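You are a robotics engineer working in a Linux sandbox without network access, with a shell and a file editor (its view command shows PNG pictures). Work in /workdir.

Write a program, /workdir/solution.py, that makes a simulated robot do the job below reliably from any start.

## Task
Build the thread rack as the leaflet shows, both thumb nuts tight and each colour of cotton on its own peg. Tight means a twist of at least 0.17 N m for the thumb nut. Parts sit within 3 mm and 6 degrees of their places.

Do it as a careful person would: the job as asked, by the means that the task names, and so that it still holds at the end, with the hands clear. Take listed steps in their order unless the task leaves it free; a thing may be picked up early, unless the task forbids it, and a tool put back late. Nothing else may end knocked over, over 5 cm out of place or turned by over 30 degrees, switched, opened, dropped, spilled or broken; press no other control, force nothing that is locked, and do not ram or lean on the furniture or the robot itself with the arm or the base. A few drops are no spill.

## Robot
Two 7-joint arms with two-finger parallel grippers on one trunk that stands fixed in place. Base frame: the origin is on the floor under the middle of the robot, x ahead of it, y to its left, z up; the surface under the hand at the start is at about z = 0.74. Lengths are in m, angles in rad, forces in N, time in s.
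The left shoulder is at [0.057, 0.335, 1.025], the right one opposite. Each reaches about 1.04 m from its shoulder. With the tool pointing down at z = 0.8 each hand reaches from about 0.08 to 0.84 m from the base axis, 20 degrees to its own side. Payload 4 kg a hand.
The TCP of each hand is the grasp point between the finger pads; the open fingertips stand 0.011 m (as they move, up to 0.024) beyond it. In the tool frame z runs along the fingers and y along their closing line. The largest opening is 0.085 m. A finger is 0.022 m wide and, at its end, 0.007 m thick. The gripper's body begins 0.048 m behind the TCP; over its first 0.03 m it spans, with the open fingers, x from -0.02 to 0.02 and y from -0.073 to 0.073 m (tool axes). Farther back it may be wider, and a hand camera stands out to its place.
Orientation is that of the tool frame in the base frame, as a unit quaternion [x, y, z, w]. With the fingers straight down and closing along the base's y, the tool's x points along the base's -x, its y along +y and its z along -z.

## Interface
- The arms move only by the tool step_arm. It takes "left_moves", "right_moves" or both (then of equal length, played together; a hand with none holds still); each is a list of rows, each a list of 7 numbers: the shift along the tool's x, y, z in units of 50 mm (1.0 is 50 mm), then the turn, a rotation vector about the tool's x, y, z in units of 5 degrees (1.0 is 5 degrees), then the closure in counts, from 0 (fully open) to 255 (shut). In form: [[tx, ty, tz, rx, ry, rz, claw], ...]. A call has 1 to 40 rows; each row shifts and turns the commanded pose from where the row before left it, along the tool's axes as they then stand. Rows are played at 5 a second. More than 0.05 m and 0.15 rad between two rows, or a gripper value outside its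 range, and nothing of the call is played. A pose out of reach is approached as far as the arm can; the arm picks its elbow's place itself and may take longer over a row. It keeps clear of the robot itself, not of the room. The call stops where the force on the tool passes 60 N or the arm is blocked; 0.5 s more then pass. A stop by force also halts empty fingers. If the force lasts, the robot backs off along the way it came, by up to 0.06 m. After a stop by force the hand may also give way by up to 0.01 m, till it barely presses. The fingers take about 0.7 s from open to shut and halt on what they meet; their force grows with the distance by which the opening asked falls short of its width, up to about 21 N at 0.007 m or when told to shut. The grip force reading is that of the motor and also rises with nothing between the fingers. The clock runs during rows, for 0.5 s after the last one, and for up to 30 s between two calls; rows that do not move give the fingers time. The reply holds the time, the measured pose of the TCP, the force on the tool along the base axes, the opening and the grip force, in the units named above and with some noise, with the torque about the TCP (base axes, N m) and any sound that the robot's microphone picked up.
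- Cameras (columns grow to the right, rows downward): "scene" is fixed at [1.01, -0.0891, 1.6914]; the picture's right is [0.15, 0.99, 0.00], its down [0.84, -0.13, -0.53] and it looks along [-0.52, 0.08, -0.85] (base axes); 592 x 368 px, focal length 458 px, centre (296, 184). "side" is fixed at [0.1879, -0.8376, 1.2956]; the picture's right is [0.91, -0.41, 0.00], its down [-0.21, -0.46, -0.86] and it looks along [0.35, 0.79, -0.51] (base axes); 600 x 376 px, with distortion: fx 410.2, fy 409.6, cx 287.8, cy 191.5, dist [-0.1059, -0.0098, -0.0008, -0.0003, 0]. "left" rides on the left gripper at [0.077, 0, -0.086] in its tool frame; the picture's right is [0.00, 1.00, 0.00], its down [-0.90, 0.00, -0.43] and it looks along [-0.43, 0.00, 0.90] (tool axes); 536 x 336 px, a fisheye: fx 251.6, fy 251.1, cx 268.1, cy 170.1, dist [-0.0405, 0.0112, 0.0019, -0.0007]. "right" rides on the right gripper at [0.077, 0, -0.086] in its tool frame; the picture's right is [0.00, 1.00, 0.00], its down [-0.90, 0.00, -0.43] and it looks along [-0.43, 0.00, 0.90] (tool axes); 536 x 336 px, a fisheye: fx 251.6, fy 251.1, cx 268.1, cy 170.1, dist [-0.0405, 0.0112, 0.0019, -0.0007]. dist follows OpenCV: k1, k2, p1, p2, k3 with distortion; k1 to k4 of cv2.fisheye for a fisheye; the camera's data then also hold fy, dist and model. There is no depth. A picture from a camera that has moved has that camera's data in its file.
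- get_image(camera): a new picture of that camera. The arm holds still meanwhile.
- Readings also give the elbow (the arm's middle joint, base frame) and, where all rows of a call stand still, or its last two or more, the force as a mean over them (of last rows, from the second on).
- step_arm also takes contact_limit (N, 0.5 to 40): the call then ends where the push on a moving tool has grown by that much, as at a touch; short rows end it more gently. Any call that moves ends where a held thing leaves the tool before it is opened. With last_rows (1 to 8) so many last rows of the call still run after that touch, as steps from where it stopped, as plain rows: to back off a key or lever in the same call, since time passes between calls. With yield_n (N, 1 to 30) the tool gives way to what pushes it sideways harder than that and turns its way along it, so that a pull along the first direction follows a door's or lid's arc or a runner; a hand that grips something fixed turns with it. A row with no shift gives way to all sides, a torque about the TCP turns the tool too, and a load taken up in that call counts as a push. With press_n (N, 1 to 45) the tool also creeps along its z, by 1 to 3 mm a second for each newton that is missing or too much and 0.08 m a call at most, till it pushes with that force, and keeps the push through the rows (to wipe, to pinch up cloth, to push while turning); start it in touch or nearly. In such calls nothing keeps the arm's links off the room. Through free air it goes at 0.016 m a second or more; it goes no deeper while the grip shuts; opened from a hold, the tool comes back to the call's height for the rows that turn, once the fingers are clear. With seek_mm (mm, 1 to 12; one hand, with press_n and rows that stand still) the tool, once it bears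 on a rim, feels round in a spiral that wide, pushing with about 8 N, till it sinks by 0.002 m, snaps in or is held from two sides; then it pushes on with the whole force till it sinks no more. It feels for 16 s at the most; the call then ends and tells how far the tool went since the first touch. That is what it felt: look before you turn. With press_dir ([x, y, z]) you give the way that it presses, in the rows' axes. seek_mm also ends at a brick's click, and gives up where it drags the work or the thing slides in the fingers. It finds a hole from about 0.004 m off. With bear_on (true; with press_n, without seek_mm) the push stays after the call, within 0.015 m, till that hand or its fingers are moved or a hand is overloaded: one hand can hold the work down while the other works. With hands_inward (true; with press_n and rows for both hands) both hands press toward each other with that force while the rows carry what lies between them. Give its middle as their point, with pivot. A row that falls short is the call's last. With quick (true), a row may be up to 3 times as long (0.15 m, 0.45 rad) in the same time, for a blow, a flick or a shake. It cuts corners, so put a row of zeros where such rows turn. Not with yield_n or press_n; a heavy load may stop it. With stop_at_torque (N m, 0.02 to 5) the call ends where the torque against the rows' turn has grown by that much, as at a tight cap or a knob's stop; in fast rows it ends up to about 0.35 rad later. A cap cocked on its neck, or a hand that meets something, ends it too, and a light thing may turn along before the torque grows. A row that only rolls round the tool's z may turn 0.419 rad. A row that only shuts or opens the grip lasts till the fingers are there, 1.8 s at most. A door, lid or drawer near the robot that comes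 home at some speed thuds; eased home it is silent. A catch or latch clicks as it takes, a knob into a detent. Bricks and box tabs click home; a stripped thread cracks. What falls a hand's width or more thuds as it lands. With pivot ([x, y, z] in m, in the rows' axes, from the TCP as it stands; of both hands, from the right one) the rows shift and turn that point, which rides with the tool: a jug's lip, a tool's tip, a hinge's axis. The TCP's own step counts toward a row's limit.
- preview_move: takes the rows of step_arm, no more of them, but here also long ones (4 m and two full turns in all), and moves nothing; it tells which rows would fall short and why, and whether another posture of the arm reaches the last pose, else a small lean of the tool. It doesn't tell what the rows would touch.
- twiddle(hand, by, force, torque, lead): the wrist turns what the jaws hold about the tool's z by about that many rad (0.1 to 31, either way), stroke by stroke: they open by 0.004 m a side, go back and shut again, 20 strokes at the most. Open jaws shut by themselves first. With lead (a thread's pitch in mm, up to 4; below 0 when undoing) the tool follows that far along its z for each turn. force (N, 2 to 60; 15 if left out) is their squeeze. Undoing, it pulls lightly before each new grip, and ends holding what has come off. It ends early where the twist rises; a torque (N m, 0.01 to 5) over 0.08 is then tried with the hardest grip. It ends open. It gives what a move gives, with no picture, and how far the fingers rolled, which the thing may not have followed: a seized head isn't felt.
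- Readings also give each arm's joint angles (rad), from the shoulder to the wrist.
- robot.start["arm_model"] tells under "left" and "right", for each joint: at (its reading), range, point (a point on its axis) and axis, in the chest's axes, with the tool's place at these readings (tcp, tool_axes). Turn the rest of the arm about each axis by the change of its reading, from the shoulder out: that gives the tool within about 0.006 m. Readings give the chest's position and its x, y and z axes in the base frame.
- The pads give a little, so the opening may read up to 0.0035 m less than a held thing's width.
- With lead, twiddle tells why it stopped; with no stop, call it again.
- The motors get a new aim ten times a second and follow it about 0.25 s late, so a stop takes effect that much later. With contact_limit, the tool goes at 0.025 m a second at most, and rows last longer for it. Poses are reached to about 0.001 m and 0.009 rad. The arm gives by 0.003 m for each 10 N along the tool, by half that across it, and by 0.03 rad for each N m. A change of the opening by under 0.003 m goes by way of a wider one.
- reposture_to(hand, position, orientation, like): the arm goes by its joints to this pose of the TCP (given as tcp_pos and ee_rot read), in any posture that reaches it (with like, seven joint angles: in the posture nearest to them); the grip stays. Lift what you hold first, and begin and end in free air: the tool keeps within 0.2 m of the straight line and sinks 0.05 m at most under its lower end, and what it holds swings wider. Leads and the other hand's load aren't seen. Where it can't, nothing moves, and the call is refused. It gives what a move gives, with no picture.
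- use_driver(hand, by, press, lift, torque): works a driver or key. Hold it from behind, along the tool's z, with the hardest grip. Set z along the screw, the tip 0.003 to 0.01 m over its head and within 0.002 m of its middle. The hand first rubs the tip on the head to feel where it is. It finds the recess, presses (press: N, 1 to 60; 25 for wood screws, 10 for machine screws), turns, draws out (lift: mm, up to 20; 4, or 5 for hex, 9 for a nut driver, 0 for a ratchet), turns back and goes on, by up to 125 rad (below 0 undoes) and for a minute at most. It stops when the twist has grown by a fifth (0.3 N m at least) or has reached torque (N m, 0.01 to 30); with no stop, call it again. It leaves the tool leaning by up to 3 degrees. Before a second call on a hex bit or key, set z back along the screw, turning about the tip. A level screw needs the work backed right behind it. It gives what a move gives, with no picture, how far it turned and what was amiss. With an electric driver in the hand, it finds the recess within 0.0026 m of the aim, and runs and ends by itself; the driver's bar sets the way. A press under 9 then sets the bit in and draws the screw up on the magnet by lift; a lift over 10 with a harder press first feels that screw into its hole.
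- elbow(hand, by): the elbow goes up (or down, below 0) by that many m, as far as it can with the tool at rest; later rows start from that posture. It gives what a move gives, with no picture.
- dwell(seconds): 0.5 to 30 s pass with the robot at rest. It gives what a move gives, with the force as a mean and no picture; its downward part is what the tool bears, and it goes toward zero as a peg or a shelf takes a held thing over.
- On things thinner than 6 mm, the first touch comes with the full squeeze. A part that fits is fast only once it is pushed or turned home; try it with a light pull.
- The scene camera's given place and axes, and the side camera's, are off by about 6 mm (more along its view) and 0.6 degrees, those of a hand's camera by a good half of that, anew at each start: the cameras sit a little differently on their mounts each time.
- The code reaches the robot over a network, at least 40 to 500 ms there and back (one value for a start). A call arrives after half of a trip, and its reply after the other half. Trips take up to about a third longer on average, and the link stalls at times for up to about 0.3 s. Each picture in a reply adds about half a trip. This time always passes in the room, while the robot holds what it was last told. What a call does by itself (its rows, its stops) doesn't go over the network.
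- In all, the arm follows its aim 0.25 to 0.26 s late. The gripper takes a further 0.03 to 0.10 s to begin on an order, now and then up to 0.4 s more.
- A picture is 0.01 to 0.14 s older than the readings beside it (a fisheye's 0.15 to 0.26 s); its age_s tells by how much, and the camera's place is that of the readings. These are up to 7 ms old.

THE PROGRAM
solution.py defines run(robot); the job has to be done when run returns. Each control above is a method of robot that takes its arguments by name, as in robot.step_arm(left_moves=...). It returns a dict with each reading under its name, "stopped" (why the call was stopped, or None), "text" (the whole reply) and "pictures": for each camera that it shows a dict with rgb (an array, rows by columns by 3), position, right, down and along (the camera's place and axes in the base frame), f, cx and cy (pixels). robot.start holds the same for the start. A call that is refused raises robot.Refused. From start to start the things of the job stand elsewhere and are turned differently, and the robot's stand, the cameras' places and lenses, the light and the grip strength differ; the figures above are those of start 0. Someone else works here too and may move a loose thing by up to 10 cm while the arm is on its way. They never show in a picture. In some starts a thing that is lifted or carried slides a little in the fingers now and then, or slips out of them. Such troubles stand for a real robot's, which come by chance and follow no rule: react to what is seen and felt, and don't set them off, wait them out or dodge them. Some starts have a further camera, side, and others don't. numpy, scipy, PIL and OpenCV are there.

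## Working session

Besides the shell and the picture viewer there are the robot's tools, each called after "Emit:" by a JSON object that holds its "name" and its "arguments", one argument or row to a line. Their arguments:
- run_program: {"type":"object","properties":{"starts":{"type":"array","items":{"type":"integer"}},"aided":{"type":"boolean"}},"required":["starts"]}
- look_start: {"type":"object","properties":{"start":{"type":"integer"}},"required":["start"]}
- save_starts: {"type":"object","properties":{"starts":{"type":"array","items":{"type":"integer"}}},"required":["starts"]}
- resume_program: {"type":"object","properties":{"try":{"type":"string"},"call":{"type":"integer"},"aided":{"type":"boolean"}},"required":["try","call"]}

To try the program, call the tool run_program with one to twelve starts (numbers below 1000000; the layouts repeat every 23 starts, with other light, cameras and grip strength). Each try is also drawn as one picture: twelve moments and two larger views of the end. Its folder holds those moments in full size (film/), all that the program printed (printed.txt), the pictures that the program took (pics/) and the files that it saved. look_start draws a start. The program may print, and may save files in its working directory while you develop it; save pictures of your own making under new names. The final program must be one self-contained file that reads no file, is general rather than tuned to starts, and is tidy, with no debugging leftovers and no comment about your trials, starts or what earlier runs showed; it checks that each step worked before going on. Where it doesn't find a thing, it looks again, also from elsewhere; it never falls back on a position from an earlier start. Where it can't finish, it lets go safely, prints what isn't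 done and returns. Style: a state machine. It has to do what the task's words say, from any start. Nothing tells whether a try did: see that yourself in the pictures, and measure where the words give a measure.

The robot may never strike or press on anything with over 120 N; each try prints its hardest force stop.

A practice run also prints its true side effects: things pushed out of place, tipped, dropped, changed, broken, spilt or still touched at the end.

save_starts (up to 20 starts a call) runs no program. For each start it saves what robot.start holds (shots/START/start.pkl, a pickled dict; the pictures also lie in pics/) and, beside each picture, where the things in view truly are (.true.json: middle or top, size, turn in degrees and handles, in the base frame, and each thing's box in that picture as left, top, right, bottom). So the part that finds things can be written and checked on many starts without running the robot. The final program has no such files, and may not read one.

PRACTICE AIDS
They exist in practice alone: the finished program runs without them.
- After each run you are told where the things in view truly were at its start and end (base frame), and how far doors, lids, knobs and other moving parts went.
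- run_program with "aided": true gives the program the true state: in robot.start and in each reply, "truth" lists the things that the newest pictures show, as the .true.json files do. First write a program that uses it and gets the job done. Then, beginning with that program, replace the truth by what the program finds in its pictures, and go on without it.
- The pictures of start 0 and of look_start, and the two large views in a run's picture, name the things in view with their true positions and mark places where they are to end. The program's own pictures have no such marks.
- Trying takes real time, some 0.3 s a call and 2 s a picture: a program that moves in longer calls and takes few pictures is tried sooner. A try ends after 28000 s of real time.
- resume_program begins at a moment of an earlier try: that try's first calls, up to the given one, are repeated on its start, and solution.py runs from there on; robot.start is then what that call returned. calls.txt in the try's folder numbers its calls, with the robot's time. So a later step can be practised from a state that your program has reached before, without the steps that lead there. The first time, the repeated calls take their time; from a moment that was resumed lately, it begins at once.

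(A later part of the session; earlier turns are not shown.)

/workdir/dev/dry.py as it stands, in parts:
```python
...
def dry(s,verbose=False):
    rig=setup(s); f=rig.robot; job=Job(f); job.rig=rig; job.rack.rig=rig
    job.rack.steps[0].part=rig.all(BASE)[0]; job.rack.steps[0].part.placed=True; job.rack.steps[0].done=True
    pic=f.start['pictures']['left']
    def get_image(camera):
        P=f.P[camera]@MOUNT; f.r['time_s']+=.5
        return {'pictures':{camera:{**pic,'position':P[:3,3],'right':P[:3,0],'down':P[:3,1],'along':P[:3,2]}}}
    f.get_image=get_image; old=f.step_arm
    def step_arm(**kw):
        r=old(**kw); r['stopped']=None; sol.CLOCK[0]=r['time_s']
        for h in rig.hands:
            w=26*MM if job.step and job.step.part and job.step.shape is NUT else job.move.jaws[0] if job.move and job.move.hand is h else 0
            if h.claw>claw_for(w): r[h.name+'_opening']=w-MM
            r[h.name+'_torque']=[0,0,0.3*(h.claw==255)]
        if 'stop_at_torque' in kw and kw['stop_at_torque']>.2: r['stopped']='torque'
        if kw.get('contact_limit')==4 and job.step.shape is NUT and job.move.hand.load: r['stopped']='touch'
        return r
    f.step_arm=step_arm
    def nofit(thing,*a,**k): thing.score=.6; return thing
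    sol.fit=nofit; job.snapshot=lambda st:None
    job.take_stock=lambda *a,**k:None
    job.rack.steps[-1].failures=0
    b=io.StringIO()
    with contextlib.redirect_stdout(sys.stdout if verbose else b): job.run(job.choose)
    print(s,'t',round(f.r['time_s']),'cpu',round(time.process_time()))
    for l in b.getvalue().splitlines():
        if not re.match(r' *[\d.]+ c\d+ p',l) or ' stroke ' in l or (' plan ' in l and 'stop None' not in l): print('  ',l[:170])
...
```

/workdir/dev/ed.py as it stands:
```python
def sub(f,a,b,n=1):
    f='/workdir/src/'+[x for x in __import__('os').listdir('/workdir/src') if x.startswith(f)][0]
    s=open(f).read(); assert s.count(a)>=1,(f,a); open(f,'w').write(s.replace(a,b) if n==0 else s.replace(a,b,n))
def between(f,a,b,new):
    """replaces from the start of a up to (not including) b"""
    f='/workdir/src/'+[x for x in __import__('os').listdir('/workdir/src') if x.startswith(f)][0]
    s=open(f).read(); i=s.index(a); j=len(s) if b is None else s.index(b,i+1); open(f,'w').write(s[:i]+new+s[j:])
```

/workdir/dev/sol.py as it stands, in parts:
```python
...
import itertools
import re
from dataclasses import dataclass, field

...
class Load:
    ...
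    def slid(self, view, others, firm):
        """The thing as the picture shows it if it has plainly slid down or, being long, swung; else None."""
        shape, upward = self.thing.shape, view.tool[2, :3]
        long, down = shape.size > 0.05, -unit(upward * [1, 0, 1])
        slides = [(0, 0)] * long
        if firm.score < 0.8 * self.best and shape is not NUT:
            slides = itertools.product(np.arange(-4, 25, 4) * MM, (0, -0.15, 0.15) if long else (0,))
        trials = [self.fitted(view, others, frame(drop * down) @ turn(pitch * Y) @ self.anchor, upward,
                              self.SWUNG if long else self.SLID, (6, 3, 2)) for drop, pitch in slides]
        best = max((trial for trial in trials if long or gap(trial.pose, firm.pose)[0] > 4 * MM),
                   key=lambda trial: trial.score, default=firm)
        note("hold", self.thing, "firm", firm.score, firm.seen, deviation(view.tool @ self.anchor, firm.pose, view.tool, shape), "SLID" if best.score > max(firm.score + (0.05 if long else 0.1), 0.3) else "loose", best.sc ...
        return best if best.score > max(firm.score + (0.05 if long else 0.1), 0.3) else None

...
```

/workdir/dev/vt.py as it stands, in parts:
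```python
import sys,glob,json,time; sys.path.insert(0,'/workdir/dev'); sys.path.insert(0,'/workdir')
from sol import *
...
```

```bash
cd /workdir/dev && python3 - <<'EOF'
from ed import *
sub('50','slides = [(0, 0)] * long','slides = [(0, 0)] if long else []')
sub('00','import re\n','')
sub('00','from dataclasses import dataclass, field','from dataclasses import dataclass')
EOF
sed -i 's/^import sys,glob,json,time;/import sys,glob,json,time,re;/' vt.py; cd .. && python3 build.py --nosol; cd /tmp/dryrun && rm -f notes.txt && timeout 500 python3 /workdir/dev/dry.py 7 22 2>&1 | cut -c1-200 | tail -30; grep -c . notes.txt
```

```text
7 t 1050 cpu 61
   left thumb nut: the left thumb nut is not on its stud
   left thumb nut: the left thumb nut is not on its stud
   left thumb nut: the left thumb nut is not on its stud
   left thumb nut: the left thumb nut is not on its stud
   left thumb nut: the left thumb nut is not on its stud
   left thumb nut: the left thumb nut is not on its stud
   left thumb nut: the left thumb nut is not on its stud
   left thumb nut: the left thumb nut is not on its stud
   left thumb nut: the left thumb nut is not on its stud
   Not done, or not in place: left thumb nut, right thumb nut
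22 t 1111 cpu 200
   left thumb nut: the left thumb nut is not on its stud
   left thumb nut: the left thumb nut is not on its stud
   left thumb nut: the left thumb nut is not on its stud
   left thumb nut: the left thumb nut is not on its stud
   left thumb nut: the left thumb nut is not on its stud
   left thumb nut: the left thumb nut is not on its stud
   left thumb nut: the left thumb nut is not on its stud
   left thumb nut: the left thumb nut is not on its stud
   left thumb nut: the left thumb nut is not on its stud
   Not done, or not in place: left thumb nut, right thumb nut
1348
```

```bash
cd /workdir && grep -h "PECK.*nut" runs/018_*/notes.txt runs/017_*/notes.txt | cut -c1-130 | head -70
```

```text
 454.7 c295 p120 PECK left thumb nut 0 [0. 0.] -> [-0.2  1.3 10.8] stop [-0.5  0.4  0.3]
 459.7 c298 p121 PECK left thumb nut 0 [ 0.  -0.2] -> [-0.3 -0.5  5.9] free [-1.1  0.2 -0.8]
 618.0 c355 p139 PECK right thumb nut 0 [0. 0.] -> [ 1.1 -0.9  6.1] free [-0.1  1.  -1.6]
 551.5 c300 p123 PECK left thumb nut 0 [0. 0.] -> [0.7 0.2 6.3] free [-0.3  0.6  2.3]
 698.8 c352 p139 PECK right thumb nut 0 [0. 0.] -> [ 1.2 -0.4 12.6] stop [-0.6  0.2  1.2]
 703.8 c355 p140 PECK right thumb nut 0 [-0.2  0. ] -> [ 0.5 -0.5 12.1] stop [-1.   0.4  1.1]
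 709.4 c358 p141 PECK right thumb nut 0 [-0.5  0.2] -> [-0.6 -0.1  7.5] free [0.  0.1 2.1]
 541.3 c275 p115 PECK left thumb nut 0 [0. 0.] -> [ 0.4 -0.1  6.4] free [0.5 0.6 1.8]
 748.7 c344 p137 PECK right thumb nut 0 [0. 0.] -> [-1.  -0.8  6.5] free [ 1.5  2.4 -0.1]
 425.7 c274 p115 PECK left thumb nut 0 [0. 0.] -> [-0.3  0.   5.9] free [-0.1 -0.1  1.6]
 579.7 c332 p133 PECK right thumb nut 0 [0. 0.] -> [-1.2  0.8 11.9] stop [0.2 0.4 0.8]
 584.4 c335 p134 PECK right thumb nut 0 [0.2 0. ] -> [-0.2  0.1  6.6] free [-0.2 -0.5  1.6]
 528.0 c325 p136 PECK left thumb nut 0 [0. 0.] -> [ 0.1 -0.1  6.1] free [-0.3 -0.7  3.3]
 731.9 c396 p158 PECK right thumb nut 0 [0. 0.] -> [ 0.4 -0.5  6.4] free [-3.6 -1.2  1.4]
1387.2 c689 p276 PECK left thumb nut 0 [0. 0.] -> [-0.7  0.9  6.4] free [0.7 0.  1. ]
 917.6 c556 p217 PECK left thumb nut 0 [0. 0.] -> [-1.5 -0.5  4.4] free [ 0.6  0.3 -0.7]
1057.8 c651 p260 PECK left thumb nut 0 [0. 0.] -> [-0.5  0.1  5.8] free [ 0.3 -0.2 -0.3]
1059.9 c522 p213 PECK left thumb nut 0 [0. 0.] -> [-0.5 -0.2 10.3] stop [-0.5 -0.2  0.3]
1065.6 c525 p214 PECK left thumb nut 0 [0.5 0.2] -> [ 1.2 -0.6 10.6] stop [-0.1 -0.2  0.4]
1071.1 c528 p215 PECK left thumb nut 0 [0.2 0.8] -> [-0.1  1.6 10.3] stop [-0.1  0.6  2. ]
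1077.0 c531 p216 PECK left thumb nut 0 [0.5 0.5] -> [-0.2  0.3 10. ] stop [ 0.  -0.7  0.2]
1082.8 c534 p217 PECK left thumb nut 0 [-0.2 -1.2] -> [-0.3 -1.7 10.5] stop [ 0.3 -0.2  0.5]
1088.5 c537 p218 PECK left thumb nut 0 [1.  0.8] -> [ 1.9  0.7 10.6] stop [-0.1  0.6  0.1]
1095.1 c540 p219 PECK left thumb nut 0 [-1.5  0. ] -> [-1.7 -0.9  6.1] free [-0.1  0.4 -0.8]
```

```bash
cd /workdir/dev && sed -i 's/    sol.fit=nofit; /    sol.Fitting.feel_thread=lambda s,o:None; sol.fit=nofit; /' dry.py && cd /tmp/dryrun && rm -f notes.txt && timeout 500 python3 /workdir/dev/dry.py 7 5 2>&1 | cut -c1-200 | tail -30; tail -30 notes.txt | cut -c1-150
```

```text
7 t 2827 cpu 28
   left thumb nut: the left thumb nut turns without getting tight
   left thumb nut: the left thumb nut turns without getting tight
   left thumb nut: the left thumb nut turns without getting tight
   left thumb nut: the left thumb nut turns without getting tight
   left thumb nut: the left thumb nut turns without getting tight
   left thumb nut: the left thumb nut turns without getting tight
   left thumb nut: the left thumb nut turns without getting tight
   left thumb nut: the left thumb nut turns without getting tight
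   left thumb nut: the left thumb nut turns without getting tight
   Not done, or not in place: left thumb nut, right thumb nut
5 t 2698 cpu 51
   left thumb nut: the left thumb nut turns without getting tight
   left thumb nut: the left thumb nut turns without getting tight
   left thumb nut: the left thumb nut turns without getting tight
   left thumb nut: the left thumb nut turns without getting tight
   left thumb nut: the left thumb nut turns without getting tight
   left thumb nut: the left thumb nut turns without getting tight
   left thumb nut: the left thumb nut turns without getting tight
   left thumb nut: the left thumb nut turns without getting tight
   left thumb nut: the left thumb nut turns without getting tight
   Not done, or not in place: left thumb nut, right thumb nut
2512.9 c0 p0 turned 0.15 None 25.00 [0.1 0.7 0. ] [0. 0. 0.] 90.00 None
2517.1 c0 p0 turned 0.15 None 25.00 [0.1 0.7 0. ] [0. 0. 0.] 90.00 None
2521.3 c0 p0 turned 0.15 None 25.00 [0.1 0.7 0. ] [0. 0. 0.] 90.00 None
2525.5 c0 p0 turned 0.15 None 25.00 [0.1 0.7 0. ] [0. 0. 0.] 90.00 None
2529.7 c0 p0 turned 0.15 None 25.00 [0.1 0.7 0. ] [0. 0. 0.] 90.00 None
2533.9 c0 p0 turned 0.15 None 25.00 [0.1 0.7 0. ] [0. 0. 0.] 90.00 None
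2538.1 c0 p0 turned 0.15 None 25.00 [0.1 0.7 0. ] [0. 0. 0.] 90.00 None
2542.3 c0 p0 turned 0.15 None 25.00 [0.1 0.7 0. ] [0. 0. 0.] 90.00 None
2546.5 c0 p0 turned 0.15 None 25.00 [0.1 0.7 0. ] [0. 0. 0.] 90.00 None
2550.7 c0 p0 turned 0.15 None 25.00 [0.1 0.7 0. ] [0. 0. 0.] 90.00 None
2554.9 c0 p0 turned 0.15 None 25.00 [0.1 0.7 0. ] [0. 0. 0.] 90.00 None
2559.1 c0 p0 turned 0.15 None 25.00 [0.1 0.7 0. ] [0. 0. 0.] 90.00 None
2563.3 c0 p0 turned 0.15 None 25.00 [0.1 0.7 0. ] [0. 0. 0.] 90.00 None
2571.1 c0 p0 turned 0.21 torque 25.00 [0.1 0.7 0. ] [ 0.  0. 30.] 90.00 None
2578.9 c0 p0 turned 0.21 torque 25.00 [0.1 0.7 0. ] [ 0.  0. 30.] 90.00 None
2586.7 c0 p0 turned 0.21 torque 25.00 [0.1 0.7 0. ] [ 0.  0. 30.] 90.00 None
2594.5 c0 p0 turned 0.21 torque 25.00 [0.1 0.7 0. ] [ 0.  0. 30.] 90.00 None
2602.3 c0 p0 turned 0.21 torque 25.00 [0.1 0.7 0. ] [ 0.  0. 30.] 90.00 None
2610.1 c0 p0 turned 0.21 torque 25.00 [0.1 0.7 0. ] [ 0.  0. 30.] 90.00 None
2617.9 c0 p0 turned 0.21 torque 25.00 [0.1 0.7 0. ] [ 0.  0. 30.] 90.00 None
2625.7 c0 p0 turned 0.21 torque 25.00 [0.1 0.7 0. ] [ 0.  0. 30.] 90.00 None
2633.5 c0 p0 turned 0.21 torque 25.00 [0.1 0.7 0. ] [ 0.  0. 30.] 90.00 None
2641.3 c0 p0 turned 0.21 torque 25.00 [0.1 0.7 0. ] [ 0.  0. 30.] 90.00 None
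2649.1 c0 p0 turned 0.21 torque 25.00 [0.1 0.7 0. ] [ 0.  0. 30.] 90.00 None
2656.9 c0 p0 turned 0.21 torque 25.00 [0.1 0.7 0. ] [ 0.  0. 30.] 90.00 None
2664.7 c0 p0 turned 0.21 torque 25.00 [0.1 0.7 0. ] [ 0.  0. 30.] 90.00 None
2672.5 c0 p0 turned 0.21 torque 25.00 [0.1 0.7 0. ] [ 0.  0. 30.] 90.00 None
2680.3 c0 p0 turned 0.21 torque 25.00 [0.1 0.7 0. ] [ 0.  0. 30.] 90.00 None
2688.1 c0 p0 turned 0.21 torque 25.00 [0.1 0.7 0. ] [ 0.  0. 30.] 90.00 None
2690.3 c0 p0 TROUBLE the left thumb nut turns without getting tight
```

```bash
cd /workdir
python3 build.py --log --cap=2800 --real=5400 && cp -r src /tmp/src_019
```

```text
(no output)
```

Emit:
{"name": "run_program", "arguments": {
  "starts": [29,35,40,41,44,42,31,23,24,32,39,45],
  "aided": true
}}

```text
start 29: the program ran to its end; ended at 1836 s after 797 calls; force stops 0; side effects: none; picture: runs/019_start29/film.png
truly, at the start (base frame, m): rack base middle [0.478, -0.421, 0.753], turned 159.0 degrees; red cotton reel middle [0.574, -0.24, 0.776], turned -72.0 degrees; orange cotton reel middle [0.293, -0.289, 0.76], turned 77.0 degrees; yellow cotton reel middle [0.322, -0.054, 0.776], turned 124.0 degrees; pink cotton reel middle [0.339, -0.237, 0.776], turned -91.0 degrees; green cotton reel middle [0.267, -0.49, 0.76], turned 8.0 degrees; teal cotton reel middle [0.375, -0.144, 0.776], turned 11.0 degrees; blue cotton reel middle [0.272, -0.042, 0.76], turned -102.0 degrees; purple cotton reel middle [0.405, -0.227, 0.776], turned 156.0 degrees; white cotton reel middle [0.261, -0.208, 0.76], turned -151.0 degrees; grey cotton reel middle [0.294, -0.104, 0.776], turned -24.0 degrees; brown cotton reel middle [0.306, 0.015, 0.76], turned 48.0 degrees; black cotton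 reel middle [0.273, -0.34, 0.76], turned 81.0 degrees; dark tie bar middle [0.488, -0.114, 0.761], turned 95.0 degrees; stepped side middle [0.531, -0.712, 0.836], turned 175.0 degrees; stepped side middle [0.587, -0.717, 0.836], turned 175.0 degrees
truly, at the end (base frame, m): rack base middle [0.48, -0.421, 0.753], turned 160.0 degrees; red cotton reel middle [0.564, -0.383, 0.814], turned -4.0 degrees; orange cotton reel middle [0.524, -0.367, 0.814], turned 129.0 degrees; yellow cotton reel middle [0.482, -0.352, 0.814], turned 86.0 degrees; pink cotton reel middle [0.44, -0.337, 0.814], turned -38.0 degrees; green cotton reel middle [0.547, -0.432, 0.842], turned 155.0 degrees; teal cotton reel middle [0.506, -0.417, 0.842], turned 18.0 degrees; blue cotton reel middle [0.465, -0.402, 0.842], turned -36.0 degrees; purple cotton reel middle [0.423, -0.387, 0.842], turned -152.0 degrees; white cotton reel middle [0.529, -0.479, 0.87], turned 157.0 degrees; grey cotton reel middle [0.488, -0.464, 0.87], turned -38.0 degrees; brown cotton reel middle [0.447, -0.45, 0.87], turned -49.0 degrees; black cotton reel middle [0.406, -0.435, 0.87], turned 57.0 degrees; dark tie bar middle [0.453, -0.496, 0.917], turned -20.0 degrees; stepped side middle [0.574, -0.456, 0.842], turned 160.0 degrees; stepped side middle [0.386, -0.388, 0.842], turned 160.0 degrees
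left thumb nut: the left thumb nut stands too high
left thumb nut: the thumb nut could not be turned: stopped in row 9 (right hand): the held thing left the tool; the commanded pose is now the measured one
left thumb nut: the thumb nut could not be turned: None
left thumb nut: the thumb nut could not be turned: None
left thumb nut: the left thumb nut stands too high
left thumb nut: the thumb nut could not be turned: None
left thumb nut: the thumb nut could not be turned: stopped in row 5 (right hand): the held thing left the tool; the commanded pose is now the measured one
left thumb nut: the thumb nut could not be turned: None
left thumb nut: the thumb nut could not be turned: stopped in row 5 (right hand): the held thing left the tool; the commanded pose is now the measured one
Not done, or not in place: left thumb nut

start 35: the program ran to its end; ended at 1187 s after 682 calls; force stops 0; side effects: none; picture: runs/019_start35/film.png
truly, at the start (base frame, m): rack base middle [0.476, -0.411, 0.753], turned -93.0 degrees; red cotton reel middle [0.421, 0.006, 0.76], turned -47.0 degrees; orange cotton reel middle [0.356, -0.01, 0.76], turned 66.0 degrees; yellow cotton reel middle [0.262, -0.04, 0.76], turned 148.0 degrees; pink cotton reel middle [0.269, -0.176, 0.76], turned -176.0 degrees; green cotton reel middle [0.292, -0.472, 0.76], turned 46.0 degrees; teal cotton reel middle [0.616, -0.027, 0.76], turned 6.0 degrees; blue cotton reel middle [0.46, -0.167, 0.776], turned -69.0 degrees; purple cotton reel middle [0.616, -0.351, 0.76], turned 162.0 degrees; white cotton reel middle [0.288, -0.396, 0.76], turned -39.0 degrees; grey cotton reel middle [0.586, -0.228, 0.776], turned 92.0 degrees; brown cotton reel middle [0.631, -0.113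, 0.753], turned -91.0 degrees; black cotton reel middle [0.388, -0.158, 0.776], turned -130.0 degrees; dark tie bar middle [0.5, -0.145, 0.761], turned -90.0 degrees; stepped side middle [0.526, -0.713, 0.836], turned 173.0 degrees; stepped side middle [0.583, -0.72, 0.836], turned 173.0 degrees
truly, at the end (base frame, m): rack base middle [0.476, -0.411, 0.753], turned -93.0 degrees; red cotton reel middle [0.414, -0.343, 0.814], turned -141.0 degrees; orange cotton reel middle [0.411, -0.385, 0.814], turned 17.0 degrees; yellow cotton reel middle [0.409, -0.431, 0.814], turned 130.0 degrees; pink cotton reel middle [0.407, -0.474, 0.814], turned 46.0 degrees; green cotton reel middle [0.467, -0.345, 0.842], turned 69.0 degrees; teal cotton reel middle [0.465, -0.388, 0.842], turned -10.0 degrees; blue cotton reel middle [0.463, -0.432, 0.842], turned -85.0 degrees; purple cotton reel middle [0.46, -0.477, 0.842], turned -125.0 degrees; white cotton reel middle [0.519, -0.347, 0.87], turned 33.0 degrees; grey cotton reel middle [0.516, -0.391, 0.87], turned -3.0 degrees; brown cotton reel middle [0.514, -0.434, 0.87], turned -157.0 degrees; black cotton reel middle [0.512, -0.478, 0.87], turned 107.0 degrees; dark tie bar middle [0.554, -0.415, 0.917], turned -93.0 degrees; stepped side middle [0.481, -0.311, 0.842], turned -93.0 degrees; stepped side middle [0.471, -0.51, 0.842], turned -93.0 degrees
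tie bar: the tie bar could not be grasped
Not done, or not in place: bottom rail

start 40: the program ran to its end; ended at 1645 s after 887 calls; force stops 0; side effects: none; picture: runs/019_start40/film.png
truly, at the start (base frame, m): rack base middle [0.411, -0.383, 0.753], turned -88.0 degrees; red cotton reel middle [0.216, 0.032, 0.76], turned 154.0 degrees; orange cotton reel middle [0.216, -0.192, 0.76], turned 20.0 degrees; yellow cotton reel middle [0.582, -0.249, 0.753], turned 8.0 degrees; pink cotton reel middle [0.308, -0.149, 0.776], turned -40.0 degrees; green cotton reel middle [0.221, -0.252, 0.76], turned -20.0 degrees; teal cotton reel middle [0.407, -0.207, 0.776], turned 74.0 degrees; blue cotton reel middle [0.2, -0.019, 0.753], turned -88.0 degrees; purple cotton reel middle [0.492, 0.016, 0.776], turned -142.0 degrees; white cotton reel middle [0.367, 0.047, 0.76], turned 35.0 degrees; grey cotton reel middle [0.565, 0.01, 0.76], turned 97.0 degrees; brown cotton reel middle [0.561, -0.039, 0.76], turned -135.0 degrees; black cotton reel middle [0.271, -0.272, 0.76], turned 178.0 degrees; dark tie bar middle [0.45, -0.095, 0.761], turned -90.0 degrees; stepped side middle [0.469, -0.707, 0.836], turned 164.0 degrees; stepped side middle [0.524, -0.723, 0.836], turned 164.0 degrees
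truly, at the end (base frame, m): rack base middle [0.411, -0.383, 0.753], turned -88.0 degrees; red cotton reel middle [0.343, -0.32, 0.814], turned 22.0 degrees; orange cotton reel middle [0.345, -0.364, 0.814], turned -20.0 degrees; yellow cotton reel middle [0.347, -0.407, 0.814], turned -22.0 degrees; pink cotton reel middle [0.348, -0.452, 0.814], turned -69.0 degrees; green cotton reel middle [0.396, -0.319, 0.842], turned 63.0 degrees; teal cotton reel middle [0.397, -0.362, 0.842], turned 46.0 degrees; blue cotton reel middle [0.398, -0.405, 0.842], turned -81.0 degrees; purple cotton reel middle [0.399, -0.449, 0.842], turned -170.0 degrees; white cotton reel middle [0.447, -0.316, 0.87], turned 8.0 degrees; grey cotton reel middle [0.449, -0.361, 0.87], turned 26.0 degrees; brown cotton reel middle [0.449, -0.405, 0.87], turned 138.0 degrees; black cotton reel middle [0.451, -0.448, 0.87], turned -103.0 degrees; dark tie bar middle [0.489, -0.381, 0.917], turned 92.0 degrees; stepped side middle [0.408, -0.284, 0.842], turned -88.0 degrees; stepped side middle [0.414, -0.483, 0.842], turned -88.0 degrees
left side: the right hand met something on its way
blue reel: the left hand did not reach its goal
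right thumb nut: the right thumb nut stands too high
right thumb nut: the right thumb nut stands too high
right thumb nut: the right thumb nut stands too high
right thumb nut: the thumb nut could not be turned: None
right thumb nut: the right thumb nut stands too high
right thumb nut: the thumb nut could not be turned: None
right thumb nut: the right thumb nut stands too high
right thumb nut: the right thumb nut stands too high
right thumb nut: the thumb nut could not be turned: None
Not done, or not in place: right thumb nut

start 41: the program ran to its end; ended at 1245 s after 685 calls; force stops 0; side effects: none; picture: runs/019_start41/film.png
truly, at the start (base frame, m): rack base middle [0.455, -0.42, 0.753], turned -90.0 degrees; red cotton reel middle [0.4, -0.18, 0.776], turned 61.0 degrees; orange cotton reel middle [0.315, -0.081, 0.776], turned 112.0 degrees; yellow cotton reel middle [0.547, -0.012, 0.76], turned 180.0 degrees; pink cotton reel middle [0.309, -0.005, 0.76], turned -142.0 degrees; green cotton reel middle [0.301, -0.445, 0.76], turned 152.0 degrees; teal cotton reel middle [0.622, -0.046, 0.753], turned -90.0 degrees; blue cotton reel middle [0.296, -0.284, 0.76], turned 44.0 degrees; purple cotton reel middle [0.408, -0.011, 0.76], turned -44.0 degrees; white cotton reel middle [0.319, -0.359, 0.76], turned 110.0 degrees; grey cotton reel middle [0.606, -0.278, 0.76], turned 42.0 degrees; brown cotton reel middle [0.272, -0.148, 0.76], turned -66.0 degrees; black cotton reel middle [0.344, -0.179, 0.776], turned -83.0 degrees; dark tie bar middle [0.5, -0.145, 0.761], turned -90.0 degrees; stepped side middle [0.513, -0.688, 0.836], turned -178.0 degrees; stepped side middle [0.57, -0.686, 0.836], turned -178.0 degrees
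truly, at the end (base frame, m): rack base middle [0.455, -0.42, 0.753], turned -90.0 degrees; red cotton reel middle [0.39, -0.354, 0.814], turned 71.0 degrees; orange cotton reel middle [0.391, -0.398, 0.814], turned 36.0 degrees; yellow cotton reel middle [0.391, -0.442, 0.814], turned 89.0 degrees; pink cotton reel middle [0.391, -0.486, 0.814], turned 127.0 degrees; green cotton reel middle [0.443, -0.355, 0.842], turned -164.0 degrees; teal cotton reel middle [0.443, -0.398, 0.842], turned 63.0 degrees; blue cotton reel middle [0.443, -0.441, 0.842], turned -164.0 degrees; purple cotton reel middle [0.443, -0.486, 0.842], turned -135.0 degrees; white cotton reel middle [0.492, -0.355, 0.87], turned -12.0 degrees; grey cotton reel middle [0.493, -0.398, 0.87], turned 12.0 degrees; brown cotton reel middle [0.492, -0.442, 0.87], turned -142.0 degrees; black cotton reel middle [0.493, -0.485, 0.87], turned -144.0 degrees; dark tie bar middle [0.534, -0.419, 0.917], turned 90.0 degrees; stepped side middle [0.455, -0.32, 0.842], turned -90.0 degrees; stepped side middle [0.456, -0.519, 0.842], turned -90.0 degrees
blue reel: the blue reel did not go into its place
Not done, or not in place: left side

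start 44: the program ran to its end; ended at 1224 s after 653 calls; force stops 0; side effects: none; picture: runs/019_start44/film.png
truly, at the start (base frame, m): rack base middle [0.466, -0.433, 0.753], turned -88.0 degrees; red cotton reel middle [0.468, -0.004, 0.76], turned -92.0 degrees; orange cotton reel middle [0.413, -0.292, 0.753], turned 11.0 degrees; yellow cotton reel middle [0.258, -0.201, 0.76], turned 156.0 degrees; pink cotton reel middle [0.373, -0.188, 0.776], turned 140.0 degrees; green cotton reel middle [0.542, -0.198, 0.776], turned 100.0 degrees; teal cotton reel middle [0.553, -0.011, 0.76], turned 67.0 degrees; blue cotton reel middle [0.626, -0.068, 0.76], turned 17.0 degrees; purple cotton reel middle [0.319, -0.009, 0.76], turned 162.0 degrees; white cotton reel middle [0.615, -0.422, 0.76], turned -135.0 degrees; grey cotton reel middle [0.417, -0.056, 0.776], turned -68.0 degrees; brown cotton reel middle [0.298, -0.364, 0.76], turned -163.0 degrees; black cotton reel middle [0.446, -0.153, 0.776], turned -147.0 degrees; dark tie bar middle [0.5, -0.145, 0.761], turned -90.0 degrees; stepped side middle [0.53, -0.762, 0.836], turned 178.0 degrees; stepped side middle [0.587, -0.765, 0.836], turned 178.0 degrees
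truly, at the end (base frame, m): rack base middle [0.466, -0.434, 0.753], turned -88.0 degrees; red cotton reel middle [0.397, -0.371, 0.814], turned -178.0 degrees; orange cotton reel middle [0.398, -0.415, 0.814], turned -129.0 degrees; yellow cotton reel middle [0.399, -0.459, 0.814], turned 6.0 degrees; pink cotton reel middle [0.402, -0.503, 0.814], turned 119.0 degrees; green cotton reel middle [0.45, -0.368, 0.842], turned 101.0 degrees; teal cotton reel middle [0.452, -0.413, 0.842], turned -20.0 degrees; blue cotton reel middle [0.453, -0.456, 0.842], turned 17.0 degrees; purple cotton reel middle [0.456, -0.5, 0.842], turned 73.0 degrees; white cotton reel middle [0.502, -0.367, 0.87], turned -29.0 degrees; grey cotton reel middle [0.503, -0.411, 0.87], turned -144.0 degrees; brown cotton reel middle [0.504, -0.454, 0.87], turned 128.0 degrees; black cotton reel middle [0.505, -0.498, 0.87], turned 78.0 degrees; dark tie bar middle [0.543, -0.43, 0.917], turned 92.0 degrees; stepped side middle [0.461, -0.333, 0.842], turned -88.0 degrees; stepped side middle [0.47, -0.534, 0.842], turned -88.0 degrees
Not done, or not in place: bottom rail

start 42: the program ran to its end; ended at 1591 s after 812 calls; force stops 0; side effects: none; picture: runs/019_start42/film.png
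truly, at the start (base frame, m): rack base middle [0.46, -0.43, 0.753], turned -91.0 degrees; red cotton reel middle [0.391, -0.286, 0.762], turned -120.0 degrees; orange cotton reel middle [0.277, -0.37, 0.76], turned 51.0 degrees; yellow cotton reel middle [0.44, -0.2, 0.776], turned 89.0 degrees; pink cotton reel middle [0.628, -0.105, 0.76], turned -157.0 degrees; green cotton reel middle [0.397, -0.131, 0.776], turned 8.0 degrees; teal cotton reel middle [0.624, -0.03, 0.76], turned 65.0 degrees; blue cotton reel middle [0.553, -0.004, 0.76], turned -102.0 degrees; purple cotton reel middle [0.314, -0.311, 0.76], turned -144.0 degrees; white cotton reel middle [0.614, -0.335, 0.76], turned 66.0 degrees; grey cotton reel middle [0.556, -0.287, 0.753], turned -10.0 degrees; brown cotton reel middle [0.326, -0.262, 0.776], turned -46.0 degrees; black cotton reel middle [0.39, 0.004, 0.76], turned -62.0 degrees; dark tie bar middle [0.5, -0.145, 0.761], turned -90.0 degrees; stepped side middle [0.522, -0.747, 0.836], turned -175.0 degrees; stepped side middle [0.579, -0.742, 0.836], turned -175.0 degrees
truly, at the end (base frame, m): rack base middle [0.46, -0.43, 0.753], turned -91.0 degrees; red cotton reel middle [0.396, -0.363, 0.814], turned -64.0 degrees; orange cotton reel middle [0.396, -0.407, 0.814], turned 110.0 degrees; yellow cotton reel middle [0.395, -0.45, 0.814], turned -2.0 degrees; pink cotton reel middle [0.395, -0.494, 0.814], turned -176.0 degrees; green cotton reel middle [0.448, -0.364, 0.842], turned 51.0 degrees; teal cotton reel middle [0.447, -0.409, 0.842], turned 46.0 degrees; blue cotton reel middle [0.447, -0.451, 0.842], turned 169.0 degrees; purple cotton reel middle [0.446, -0.495, 0.842], turned -162.0 degrees; white cotton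 reel middle [0.499, -0.365, 0.87], turned 80.0 degrees; grey cotton reel middle [0.498, -0.409, 0.87], turned -35.0 degrees; brown cotton reel middle [0.498, -0.452, 0.87], turned 176.0 degrees; black cotton reel middle [0.497, -0.496, 0.87], turned 147.0 degrees; dark tie bar middle [0.539, -0.432, 0.917], turned 89.0 degrees; stepped side middle [0.461, -0.329, 0.842], turned -91.0 degrees; stepped side middle [0.459, -0.529, 0.842], turned -91.0 degrees
top rail: the rail is not where it was
right thumb nut: there is no free way for the right hand
left thumb nut: the left thumb nut stands too high
left thumb nut: the thumb nut could not be turned: None
left thumb nut: the thumb nut could not be turned: stopped in row 4 (right hand): the held thing left the tool; the commanded pose is now the measured one
left thumb nut: the thumb nut could not be turned: None
left thumb nut: the thumb nut could not be turned: stopped in row 3 (right hand): the held thing left the tool; the commanded pose is now the measured one
left thumb nut: the thumb nut could not be turned: stopped in row 3 (right hand): the torque grew by the amount asked; the commanded pose is now the measured one
left thumb nut: the left thumb nut stands too high
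left thumb nut: the thumb nut could not be turned: None
left thumb nut: the thumb nut could not be turned: None
Not done, or not in place: left side, left thumb nut

start 31: the program ran to its end; ended at 2090 s after 893 calls; force stops 0; side effects: tr nut1 is still touched; picture: runs/019_start31/film.png
truly, at the start (base frame, m): rack base middle [0.382, -0.424, 0.753], turned -89.0 degrees; red cotton reel middle [0.209, -0.259, 0.76], turned 140.0 degrees; orange cotton reel middle [0.579, -0.178, 0.753], turned -106.0 degrees; yellow cotton reel middle [0.216, -0.14, 0.76], turned 33.0 degrees; pink cotton reel middle [0.611, -0.12, 0.76], turned 163.0 degrees; green cotton reel middle [0.555, -0.398, 0.76], turned 30.0 degrees; teal cotton reel middle [0.457, -0.079, 0.776], turned 168.0 degrees; blue cotton reel middle [0.274, -0.207, 0.776], turned 75.0 degrees; purple cotton reel middle [0.228, -0.2, 0.76], turned -177.0 degrees; white cotton reel middle [0.306, -0.071, 0.776], turned 44.0 degrees; grey cotton reel middle [0.435, -0.006, 0.76], turned -179.0 degrees; brown cotton reel middle [0.227, -0.411, 0.76], turned 157.0 degrees; black cotton reel middle [0.515, -0.042, 0.776], turned -115.0 degrees; dark tie bar middle [0.438, -0.227, 0.761], turned 168.0 degrees; stepped side middle [0.492, -0.739, 0.836], turned 180.0 degrees; stepped side middle [0.549, -0.739, 0.836], turned 180.0 degrees
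truly, at the end (base frame, m): rack base middle [0.382, -0.424, 0.753], turned -89.0 degrees; red cotton reel middle [0.316, -0.361, 0.814], turned -116.0 degrees; orange cotton reel middle [0.317, -0.404, 0.814], turned -19.0 degrees; yellow cotton reel middle [0.318, -0.448, 0.814], turned -7.0 degrees; pink cotton reel middle [0.319, -0.491, 0.814], turned 146.0 degrees; green cotton reel middle [0.368, -0.359, 0.842], turned 39.0 degrees; teal cotton reel middle [0.369, -0.403, 0.842], turned 137.0 degrees; blue cotton reel middle [0.37, -0.446, 0.842], turned 36.0 degrees; purple cotton reel middle [0.37, -0.49, 0.842], turned 47.0 degrees; white cotton reel middle [0.418, -0.358, 0.87], turned 88.0 degrees; grey cotton reel middle [0.419, -0.401, 0.87], turned 132.0 degrees; brown cotton reel middle [0.42, -0.444, 0.87], turned 139.0 degrees; black cotton reel middle [0.421, -0.488, 0.87], turned 157.0 degrees; dark tie bar middle [0.461, -0.423, 0.917], turned 91.0 degrees; stepped side middle [0.38, -0.324, 0.842], turned -89.0 degrees; stepped side middle [0.384, -0.524, 0.842], turned -89.0 degrees
middle rail: the right hand met something on its way
top rail: the right hand met something on its way
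left thumb nut: the thumb nut could not be turned: None
right thumb nut: the right thumb nut stands too high
right thumb nut: the right thumb nut stands too high
right thumb nut: the thumb nut could not be turned: None
right thumb nut: the thumb nut could not be turned: None
CAP [2089.4, 894, 263]

start 23: the program ran to its end; ended at 1757 s after 1163 calls; force stops 0; side effects: none; picture: runs/019_start23/film.png
truly, at the start (base frame, m): rack base middle [0.608, -0.041, 0.753], turned 2.0 degrees; red cotton reel middle [0.36, 0.251, 0.76], turned 168.0 degrees; orange cotton reel middle [0.368, 0.342, 0.76], turned -61.0 degrees; yellow cotton reel middle [0.396, 0.031, 0.76], turned 21.0 degrees; pink cotton reel middle [0.726, 0.242, 0.76], turned 141.0 degrees; green cotton reel middle [0.455, 0.033, 0.76], turned -75.0 degrees; teal cotton reel middle [0.466, 0.216, 0.776], turned -62.0 degrees; blue cotton reel middle [0.55, 0.256, 0.776], turned -29.0 degrees; purple cotton reel middle [0.371, -0.044, 0.76], turned -147.0 degrees; white cotton reel middle [0.541, 0.114, 0.76], turned 15.0 degrees; grey cotton reel middle [0.405, 0.391, 0.76], turned 1.0 degrees; brown cotton reel middle [0.734, 0.336, 0.753], turned 84.0 degrees; black cotton reel middle [0.57, 0.403, 0.76], turned 166.0 degrees; dark tie bar middle [0.6, 0.255, 0.761], turned -90.0 degrees; stepped side middle [0.612, -0.353, 0.836], turned 167.0 degrees; stepped side middle [0.667, -0.365, 0.836], turned 167.0 degrees
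truly, at the end (base frame, m): rack base middle [0.608, -0.041, 0.753], turned 2.0 degrees; red cotton reel middle [0.545, -0.11, 0.814], turned 66.0 degrees; orange cotton reel middle [0.588, -0.109, 0.814], turned -55.0 degrees; yellow cotton reel middle [0.632, -0.107, 0.814], turned 53.0 degrees; pink cotton reel middle [0.676, -0.106, 0.814], turned -139.0 degrees; green cotton reel middle [0.543, -0.057, 0.842], turned -15.0 degrees; teal cotton reel middle [0.586, -0.056, 0.842], turned 179.0 degrees; blue cotton reel middle [0.631, -0.054, 0.842], turned -46.0 degrees; purple cotton reel middle [0.673, -0.052, 0.842], turned -124.0 degrees; white cotton reel middle [0.542, -0.005, 0.87], turned -101.0 degrees; grey cotton reel middle [0.586, -0.003, 0.87], turned 24.0 degrees; brown cotton reel middle [0.63, -0.002, 0.87], turned -177.0 degrees; black cotton reel middle [0.673, -0.001, 0.87], turned 95.0 degrees; dark tie bar middle [0.605, 0.037, 0.917], turned 2.0 degrees; stepped side middle [0.508, -0.044, 0.842], turned 2.0 degrees; stepped side middle [0.708, -0.037, 0.842], turned 2.0 degrees
grey reel: the right hand met something on its way
orange reel: the left hand met something on its way
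right thumb nut: the thumb nut could not be grasped
right thumb nut: the thumb nut could not be grasped
right thumb nut: no right thumb nut is in sight
right thumb nut: no right thumb nut is in sight
right thumb nut: no right thumb nut is in sight
right thumb nut: no right thumb nut is in sight
right thumb nut: no right thumb nut is in sight
right thumb nut: no right thumb nut is in sight
right thumb nut: no right thumb nut is in sight
Not done, or not in place: middle rail, right thumb nut

start 24: the program ran to its end; ended at 1508 s after 782 calls; force stops 0; side effects: none; picture: runs/019_start24/film.png
truly, at the start (base frame, m): rack base middle [0.682, 0.062, 0.753], turned 56.0 degrees; red cotton reel middle [0.636, 0.306, 0.76], turned -126.0 degrees; orange cotton reel middle [0.427, 0.124, 0.776], turned 50.0 degrees; yellow cotton reel middle [0.592, 0.414, 0.76], turned -164.0 degrees; pink cotton reel middle [0.515, 0.203, 0.776], turned -85.0 degrees; green cotton reel middle [0.524, 0.096, 0.753], turned 41.0 degrees; teal cotton reel middle [0.366, 0.294, 0.776], turned 110.0 degrees; blue cotton reel middle [0.339, 0.236, 0.776], turned -25.0 degrees; purple cotton reel middle [0.508, 0.449, 0.76], turned 56.0 degrees; white cotton reel middle [0.368, 0.137, 0.776], turned -161.0 degrees; grey cotton reel middle [0.397, 0.063, 0.76], turned -50.0 degrees; brown cotton reel middle [0.395, 0.177, 0.776], turned 124.0 degrees; black cotton reel middle [0.297, 0.285, 0.76], turned 172.0 degrees; dark tie bar middle [0.501, 0.289, 0.761], turned -48.0 degrees; stepped side middle [0.878, -0.126, 0.836], turned -136.0 degrees; stepped side middle [0.919, -0.086, 0.836], turned -136.0 degrees
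truly, at the end (base frame, m): rack base middle [0.682, 0.062, 0.753], turned 56.0 degrees; red cotton reel middle [0.698, -0.028, 0.814], turned 152.0 degrees; orange cotton reel middle [0.723, 0.008, 0.814], turned 109.0 degrees; yellow cotton reel middle [0.748, 0.045, 0.814], turned -140.0 degrees; pink cotton reel middle [0.772, 0.081, 0.814], turned -26.0 degrees; green cotton reel middle [0.655, 0.002, 0.842], turned 5.0 degrees; teal cotton reel middle [0.68, 0.038, 0.842], turned 39.0 degrees; blue cotton reel middle [0.704, 0.074, 0.842], turned 65.0 degrees; purple cotton reel middle [0.729, 0.111, 0.842], turned -35.0 degrees; white cotton reel middle [0.614, 0.03, 0.87], turned -133.0 degrees; grey cotton reel middle [0.639, 0.067, 0.87], turned -37.0 degrees; brown cotton reel middle [0.663, 0.102, 0.87], turned 78.0 degrees; black cotton reel middle [0.687, 0.14, 0.87], turned 82.0 degrees; dark tie bar middle [0.616, 0.106, 0.917], turned 56.0 degrees; stepped side middle [0.625, -0.02, 0.842], turned 56.0 degrees; stepped side middle [0.738, 0.145, 0.842], turned 56.0 degrees
white reel: the white reel could not be grasped
right thumb nut: the right thumb nut stands too high
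Not done, or not in place: right side

start 32: the program ran to its end; ended at 1835 s after 955 calls; force stops 0; side effects: none; picture: runs/019_start32/film.png
truly, at the start (base frame, m): rack base middle [0.659, 0.061, 0.753], turned -48.0 degrees; red cotton reel middle [0.751, 0.164, 0.76], turned 23.0 degrees; orange cotton reel middle [0.503, 0.211, 0.776], turned 131.0 degrees; yellow cotton reel middle [0.534, 0.431, 0.753], turned -37.0 degrees; pink cotton reel middle [0.421, 0.239, 0.776], turned 121.0 degrees; green cotton reel middle [0.441, 0.137, 0.776], turned -180.0 degrees; teal cotton reel middle [0.603, 0.329, 0.76], turned -9.0 degrees; blue cotton reel middle [0.317, 0.146, 0.76], turned -106.0 degrees; purple cotton reel middle [0.373, 0.208, 0.776], turned 158.0 degrees; white cotton reel middle [0.248, 0.193, 0.76], turned -122.0 degrees; grey cotton reel middle [0.47, 0.489, 0.753], turned -37.0 degrees; brown cotton reel middle [0.46, -0.012, 0.76], turned 108.0 degrees; black cotton reel middle [0.685, 0.233, 0.76], turned 162.0 degrees; dark tie bar middle [0.491, 0.286, 0.761], turned -45.0 degrees; stepped side middle [0.934, -0.134, 0.836], turned -145.0 degrees; stepped side middle [0.981, -0.101, 0.836], turned -145.0 degrees
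truly, at the end (base frame, m): rack base middle [0.659, 0.061, 0.753], turned -48.0 degrees; red cotton reel middle [0.566, 0.067, 0.814], turned 141.0 degrees; orange cotton reel middle [0.595, 0.034, 0.814], turned 39.0 degrees; yellow cotton reel middle [0.624, 0.002, 0.814], turned -120.0 degrees; pink cotton reel middle [0.654, -0.032, 0.814], turned 44.0 degrees; green cotton reel middle [0.606, 0.102, 0.842], turned -167.0 degrees; teal cotton reel middle [0.636, 0.069, 0.842], turned -39.0 degrees; blue cotton reel middle [0.664, 0.037, 0.842], turned 75.0 degrees; purple cotton reel middle [0.694, 0.004, 0.842], turned 170.0 degrees; white cotton reel middle [0.644, 0.136, 0.87], turned -108.0 degrees; grey cotton reel middle [0.674, 0.103, 0.87], turned -84.0 degrees; brown cotton reel middle [0.702, 0.071, 0.87], turned 29.0 degrees; black cotton reel middle [0.732, 0.039, 0.87], turned 174.0 degrees; dark tie bar middle [0.717, 0.113, 0.917], turned -48.0 degrees; stepped side middle [0.593, 0.136, 0.842], turned -48.0 degrees; stepped side middle [0.726, -0.013, 0.842], turned -48.0 degrees
right thumb nut: the right thumb nut did not go into its place
right thumb nut: the thumb nut is not where it was
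right thumb nut: the right thumb nut is not on its stud
left thumb nut: the left thumb nut stands too high
left thumb nut: the thumb nut could not be turned: None
left thumb nut: the thumb nut could not be turned: None
left thumb nut: the left thumb nut stands too high
left thumb nut: the left thumb nut stands too high
left thumb nut: the thumb nut could not be turned: None
left thumb nut: the thumb nut could not be turned: stopped in row 3 (left hand): the torque grew by the amount asked; the commanded pose is now the measured one
left thumb nut: the thumb nut could not be turned: stopped in row 3 (left hand): the torque grew by the amount asked; the commanded pose is now the measured one
left thumb nut: the left thumb nut stands too high
Not done, or not in place: left thumb nut

start 39: the program ran to its end; ended at 1356 s after 784 calls; force stops 0; side effects: tr side0 on the floor; tr rail0 on the floor; picture: runs/019_start39/film.png
truly, at the start (base frame, m): rack base middle [0.708, 0.117, 0.753], turned -41.0 degrees; red cotton reel middle [0.368, 0.355, 0.76], turned 80.0 degrees; orange cotton reel middle [0.444, 0.093, 0.76], turned 154.0 degrees; yellow cotton reel middle [0.545, 0.03, 0.76], turned -52.0 degrees; pink cotton reel middle [0.529, 0.291, 0.776], turned 121.0 degrees; green cotton reel middle [0.524, 0.177, 0.776], turned -166.0 degrees; teal cotton reel middle [0.398, 0.204, 0.776], turned 138.0 degrees; blue cotton reel middle [0.339, 0.188, 0.76], turned -60.0 degrees; purple cotton reel middle [0.559, -0.023, 0.76], turned 149.0 degrees; white cotton reel middle [0.412, 0.411, 0.76], turned -179.0 degrees; grey cotton reel middle [0.298, 0.298, 0.76], turned -19.0 degrees; brown cotton reel middle [0.499, 0.058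, 0.76], turned -140.0 degrees; black cotton reel middle [0.402, 0.291, 0.776], turned 32.0 degrees; dark tie bar middle [0.57, 0.447, 0.758], turned 9.0 degrees; stepped side middle [0.973, -0.081, 0.836], turned -141.0 degrees; stepped side middle [1.018, -0.045, 0.836], turned -141.0 degrees
truly, at the end (base frame, m): rack base middle [0.708, 0.117, 0.753], turned -41.0 degrees; red cotton reel middle [0.368, 0.355, 0.76], turned 80.0 degrees; orange cotton reel middle [0.444, 0.093, 0.76], turned 154.0 degrees; yellow cotton reel middle [0.545, 0.03, 0.76], turned -52.0 degrees; pink cotton reel middle [0.529, 0.291, 0.776], turned 121.0 degrees; green cotton reel middle [0.524, 0.177, 0.776], turned -166.0 degrees; teal cotton reel middle [0.398, 0.204, 0.776], turned 138.0 degrees; blue cotton reel middle [0.339, 0.188, 0.76], turned -60.0 degrees; purple cotton reel middle [0.559, -0.023, 0.76], turned 149.0 degrees; white cotton reel middle [0.412, 0.411, 0.76], turned -179.0 degrees; grey cotton reel middle [0.298, 0.298, 0.76], turned -19.0 degrees; brown cotton reel middle [0.499, 0.058, 0.76], turned -140.0 degrees; black cotton reel middle [0.402, 0.291, 0.776], turned 32.0 degrees; dark tie bar middle [0.57, 0.447, 0.758], turned 9.0 degrees; stepped side middle [1.044, -0.371, 0.005], turned 119.0 degrees; stepped side middle [0.633, 0.182, 0.842], turned -41.0 degrees
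left side: the side did not come up
left side: the side could not be grasped
right side: no right side is in sight
right side: no right side is in sight
right side: the side is not where it was
right side: no right side is in sight
right side: no right side is in sight
right side: no right side is in sight
right side: no right side is in sight
right side: no right side is in sight
right side: no right side is in sight
Not done, or not in place: right side, bottom rail, middle rail, top rail, white reel, grey reel, brown reel, black reel, green reel, teal reel, blue reel, purple reel, red reel, orange reel, yellow reel, pink reel, tie bar, left thumb nut, right thumb nut

start 45: the program ran to its end; ended at 1679 s after 843 calls; force stops 0; side effects: none; picture: runs/019_start45/film.png
truly, at the start (base frame, m): rack base middle [0.689, 0.025, 0.753], turned -45.0 degrees; red cotton reel middle [0.559, -0.11, 0.76], turned -168.0 degrees; orange cotton reel middle [0.535, -0.017, 0.76], turned 178.0 degrees; yellow cotton reel middle [0.596, -0.073, 0.76], turned 37.0 degrees; pink cotton reel middle [0.666, 0.351, 0.76], turned 45.0 degrees; green cotton reel middle [0.599, 0.343, 0.76], turned -40.0 degrees; teal cotton reel middle [0.416, 0.346, 0.76], turned -88.0 degrees; blue cotton reel middle [0.309, 0.235, 0.76], turned 65.0 degrees; purple cotton reel middle [0.593, 0.123, 0.766], turned 51.0 degrees; white cotton reel middle [0.635, 0.301, 0.76], turned -6.0 degrees; grey cotton reel middle [0.432, 0.063, 0.776], turned 14.0 degrees; brown cotton reel middle [0.277, 0.199, 0.76], turned -51.0 degrees; black cotton reel middle [0.361, 0.083, 0.76], turned 150.0 degrees; dark tie bar middle [0.527, 0.251, 0.761], turned -45.0 degrees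; stepped side middle [0.937, -0.143, 0.836], turned -130.0 degrees; stepped side middle [0.974, -0.099, 0.836], turned -130.0 degrees
truly, at the end (base frame, m): rack base middle [0.689, 0.025, 0.753], turned -45.0 degrees; red cotton reel middle [0.598, 0.025, 0.814], turned -154.0 degrees; orange cotton reel middle [0.629, -0.005, 0.814], turned 162.0 degrees; yellow cotton reel middle [0.66, -0.036, 0.814], turned 21.0 degrees; pink cotton reel middle [0.691, -0.067, 0.814], turned 73.0 degrees; green cotton reel middle [0.633, 0.061, 0.842], turned -36.0 degrees; teal cotton reel middle [0.664, 0.03, 0.842], turned -178.0 degrees; blue cotton reel middle [0.696, 0.0, 0.842], turned -26.0 degrees; purple cotton reel middle [0.727, -0.031, 0.842], turned 133.0 degrees; white cotton reel middle [0.67, 0.098, 0.87], turned 24.0 degrees; grey cotton reel middle [0.701, 0.067, 0.87], turned -61.0 degrees; brown cotton reel middle [0.732, 0.037, 0.87], turned 120.0 degrees; black cotton reel middle [0.763, 0.006, 0.87], turned 63.0 degrees; dark tie bar middle [0.744, 0.08, 0.917], turned -45.0 degrees; stepped side middle [0.619, 0.096, 0.842], turned -45.0 degrees; stepped side middle [0.76, -0.045, 0.842], turned -45.0 degrees
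right thumb nut: the right thumb nut turns without getting tight
Not done, or not in place: left side
```

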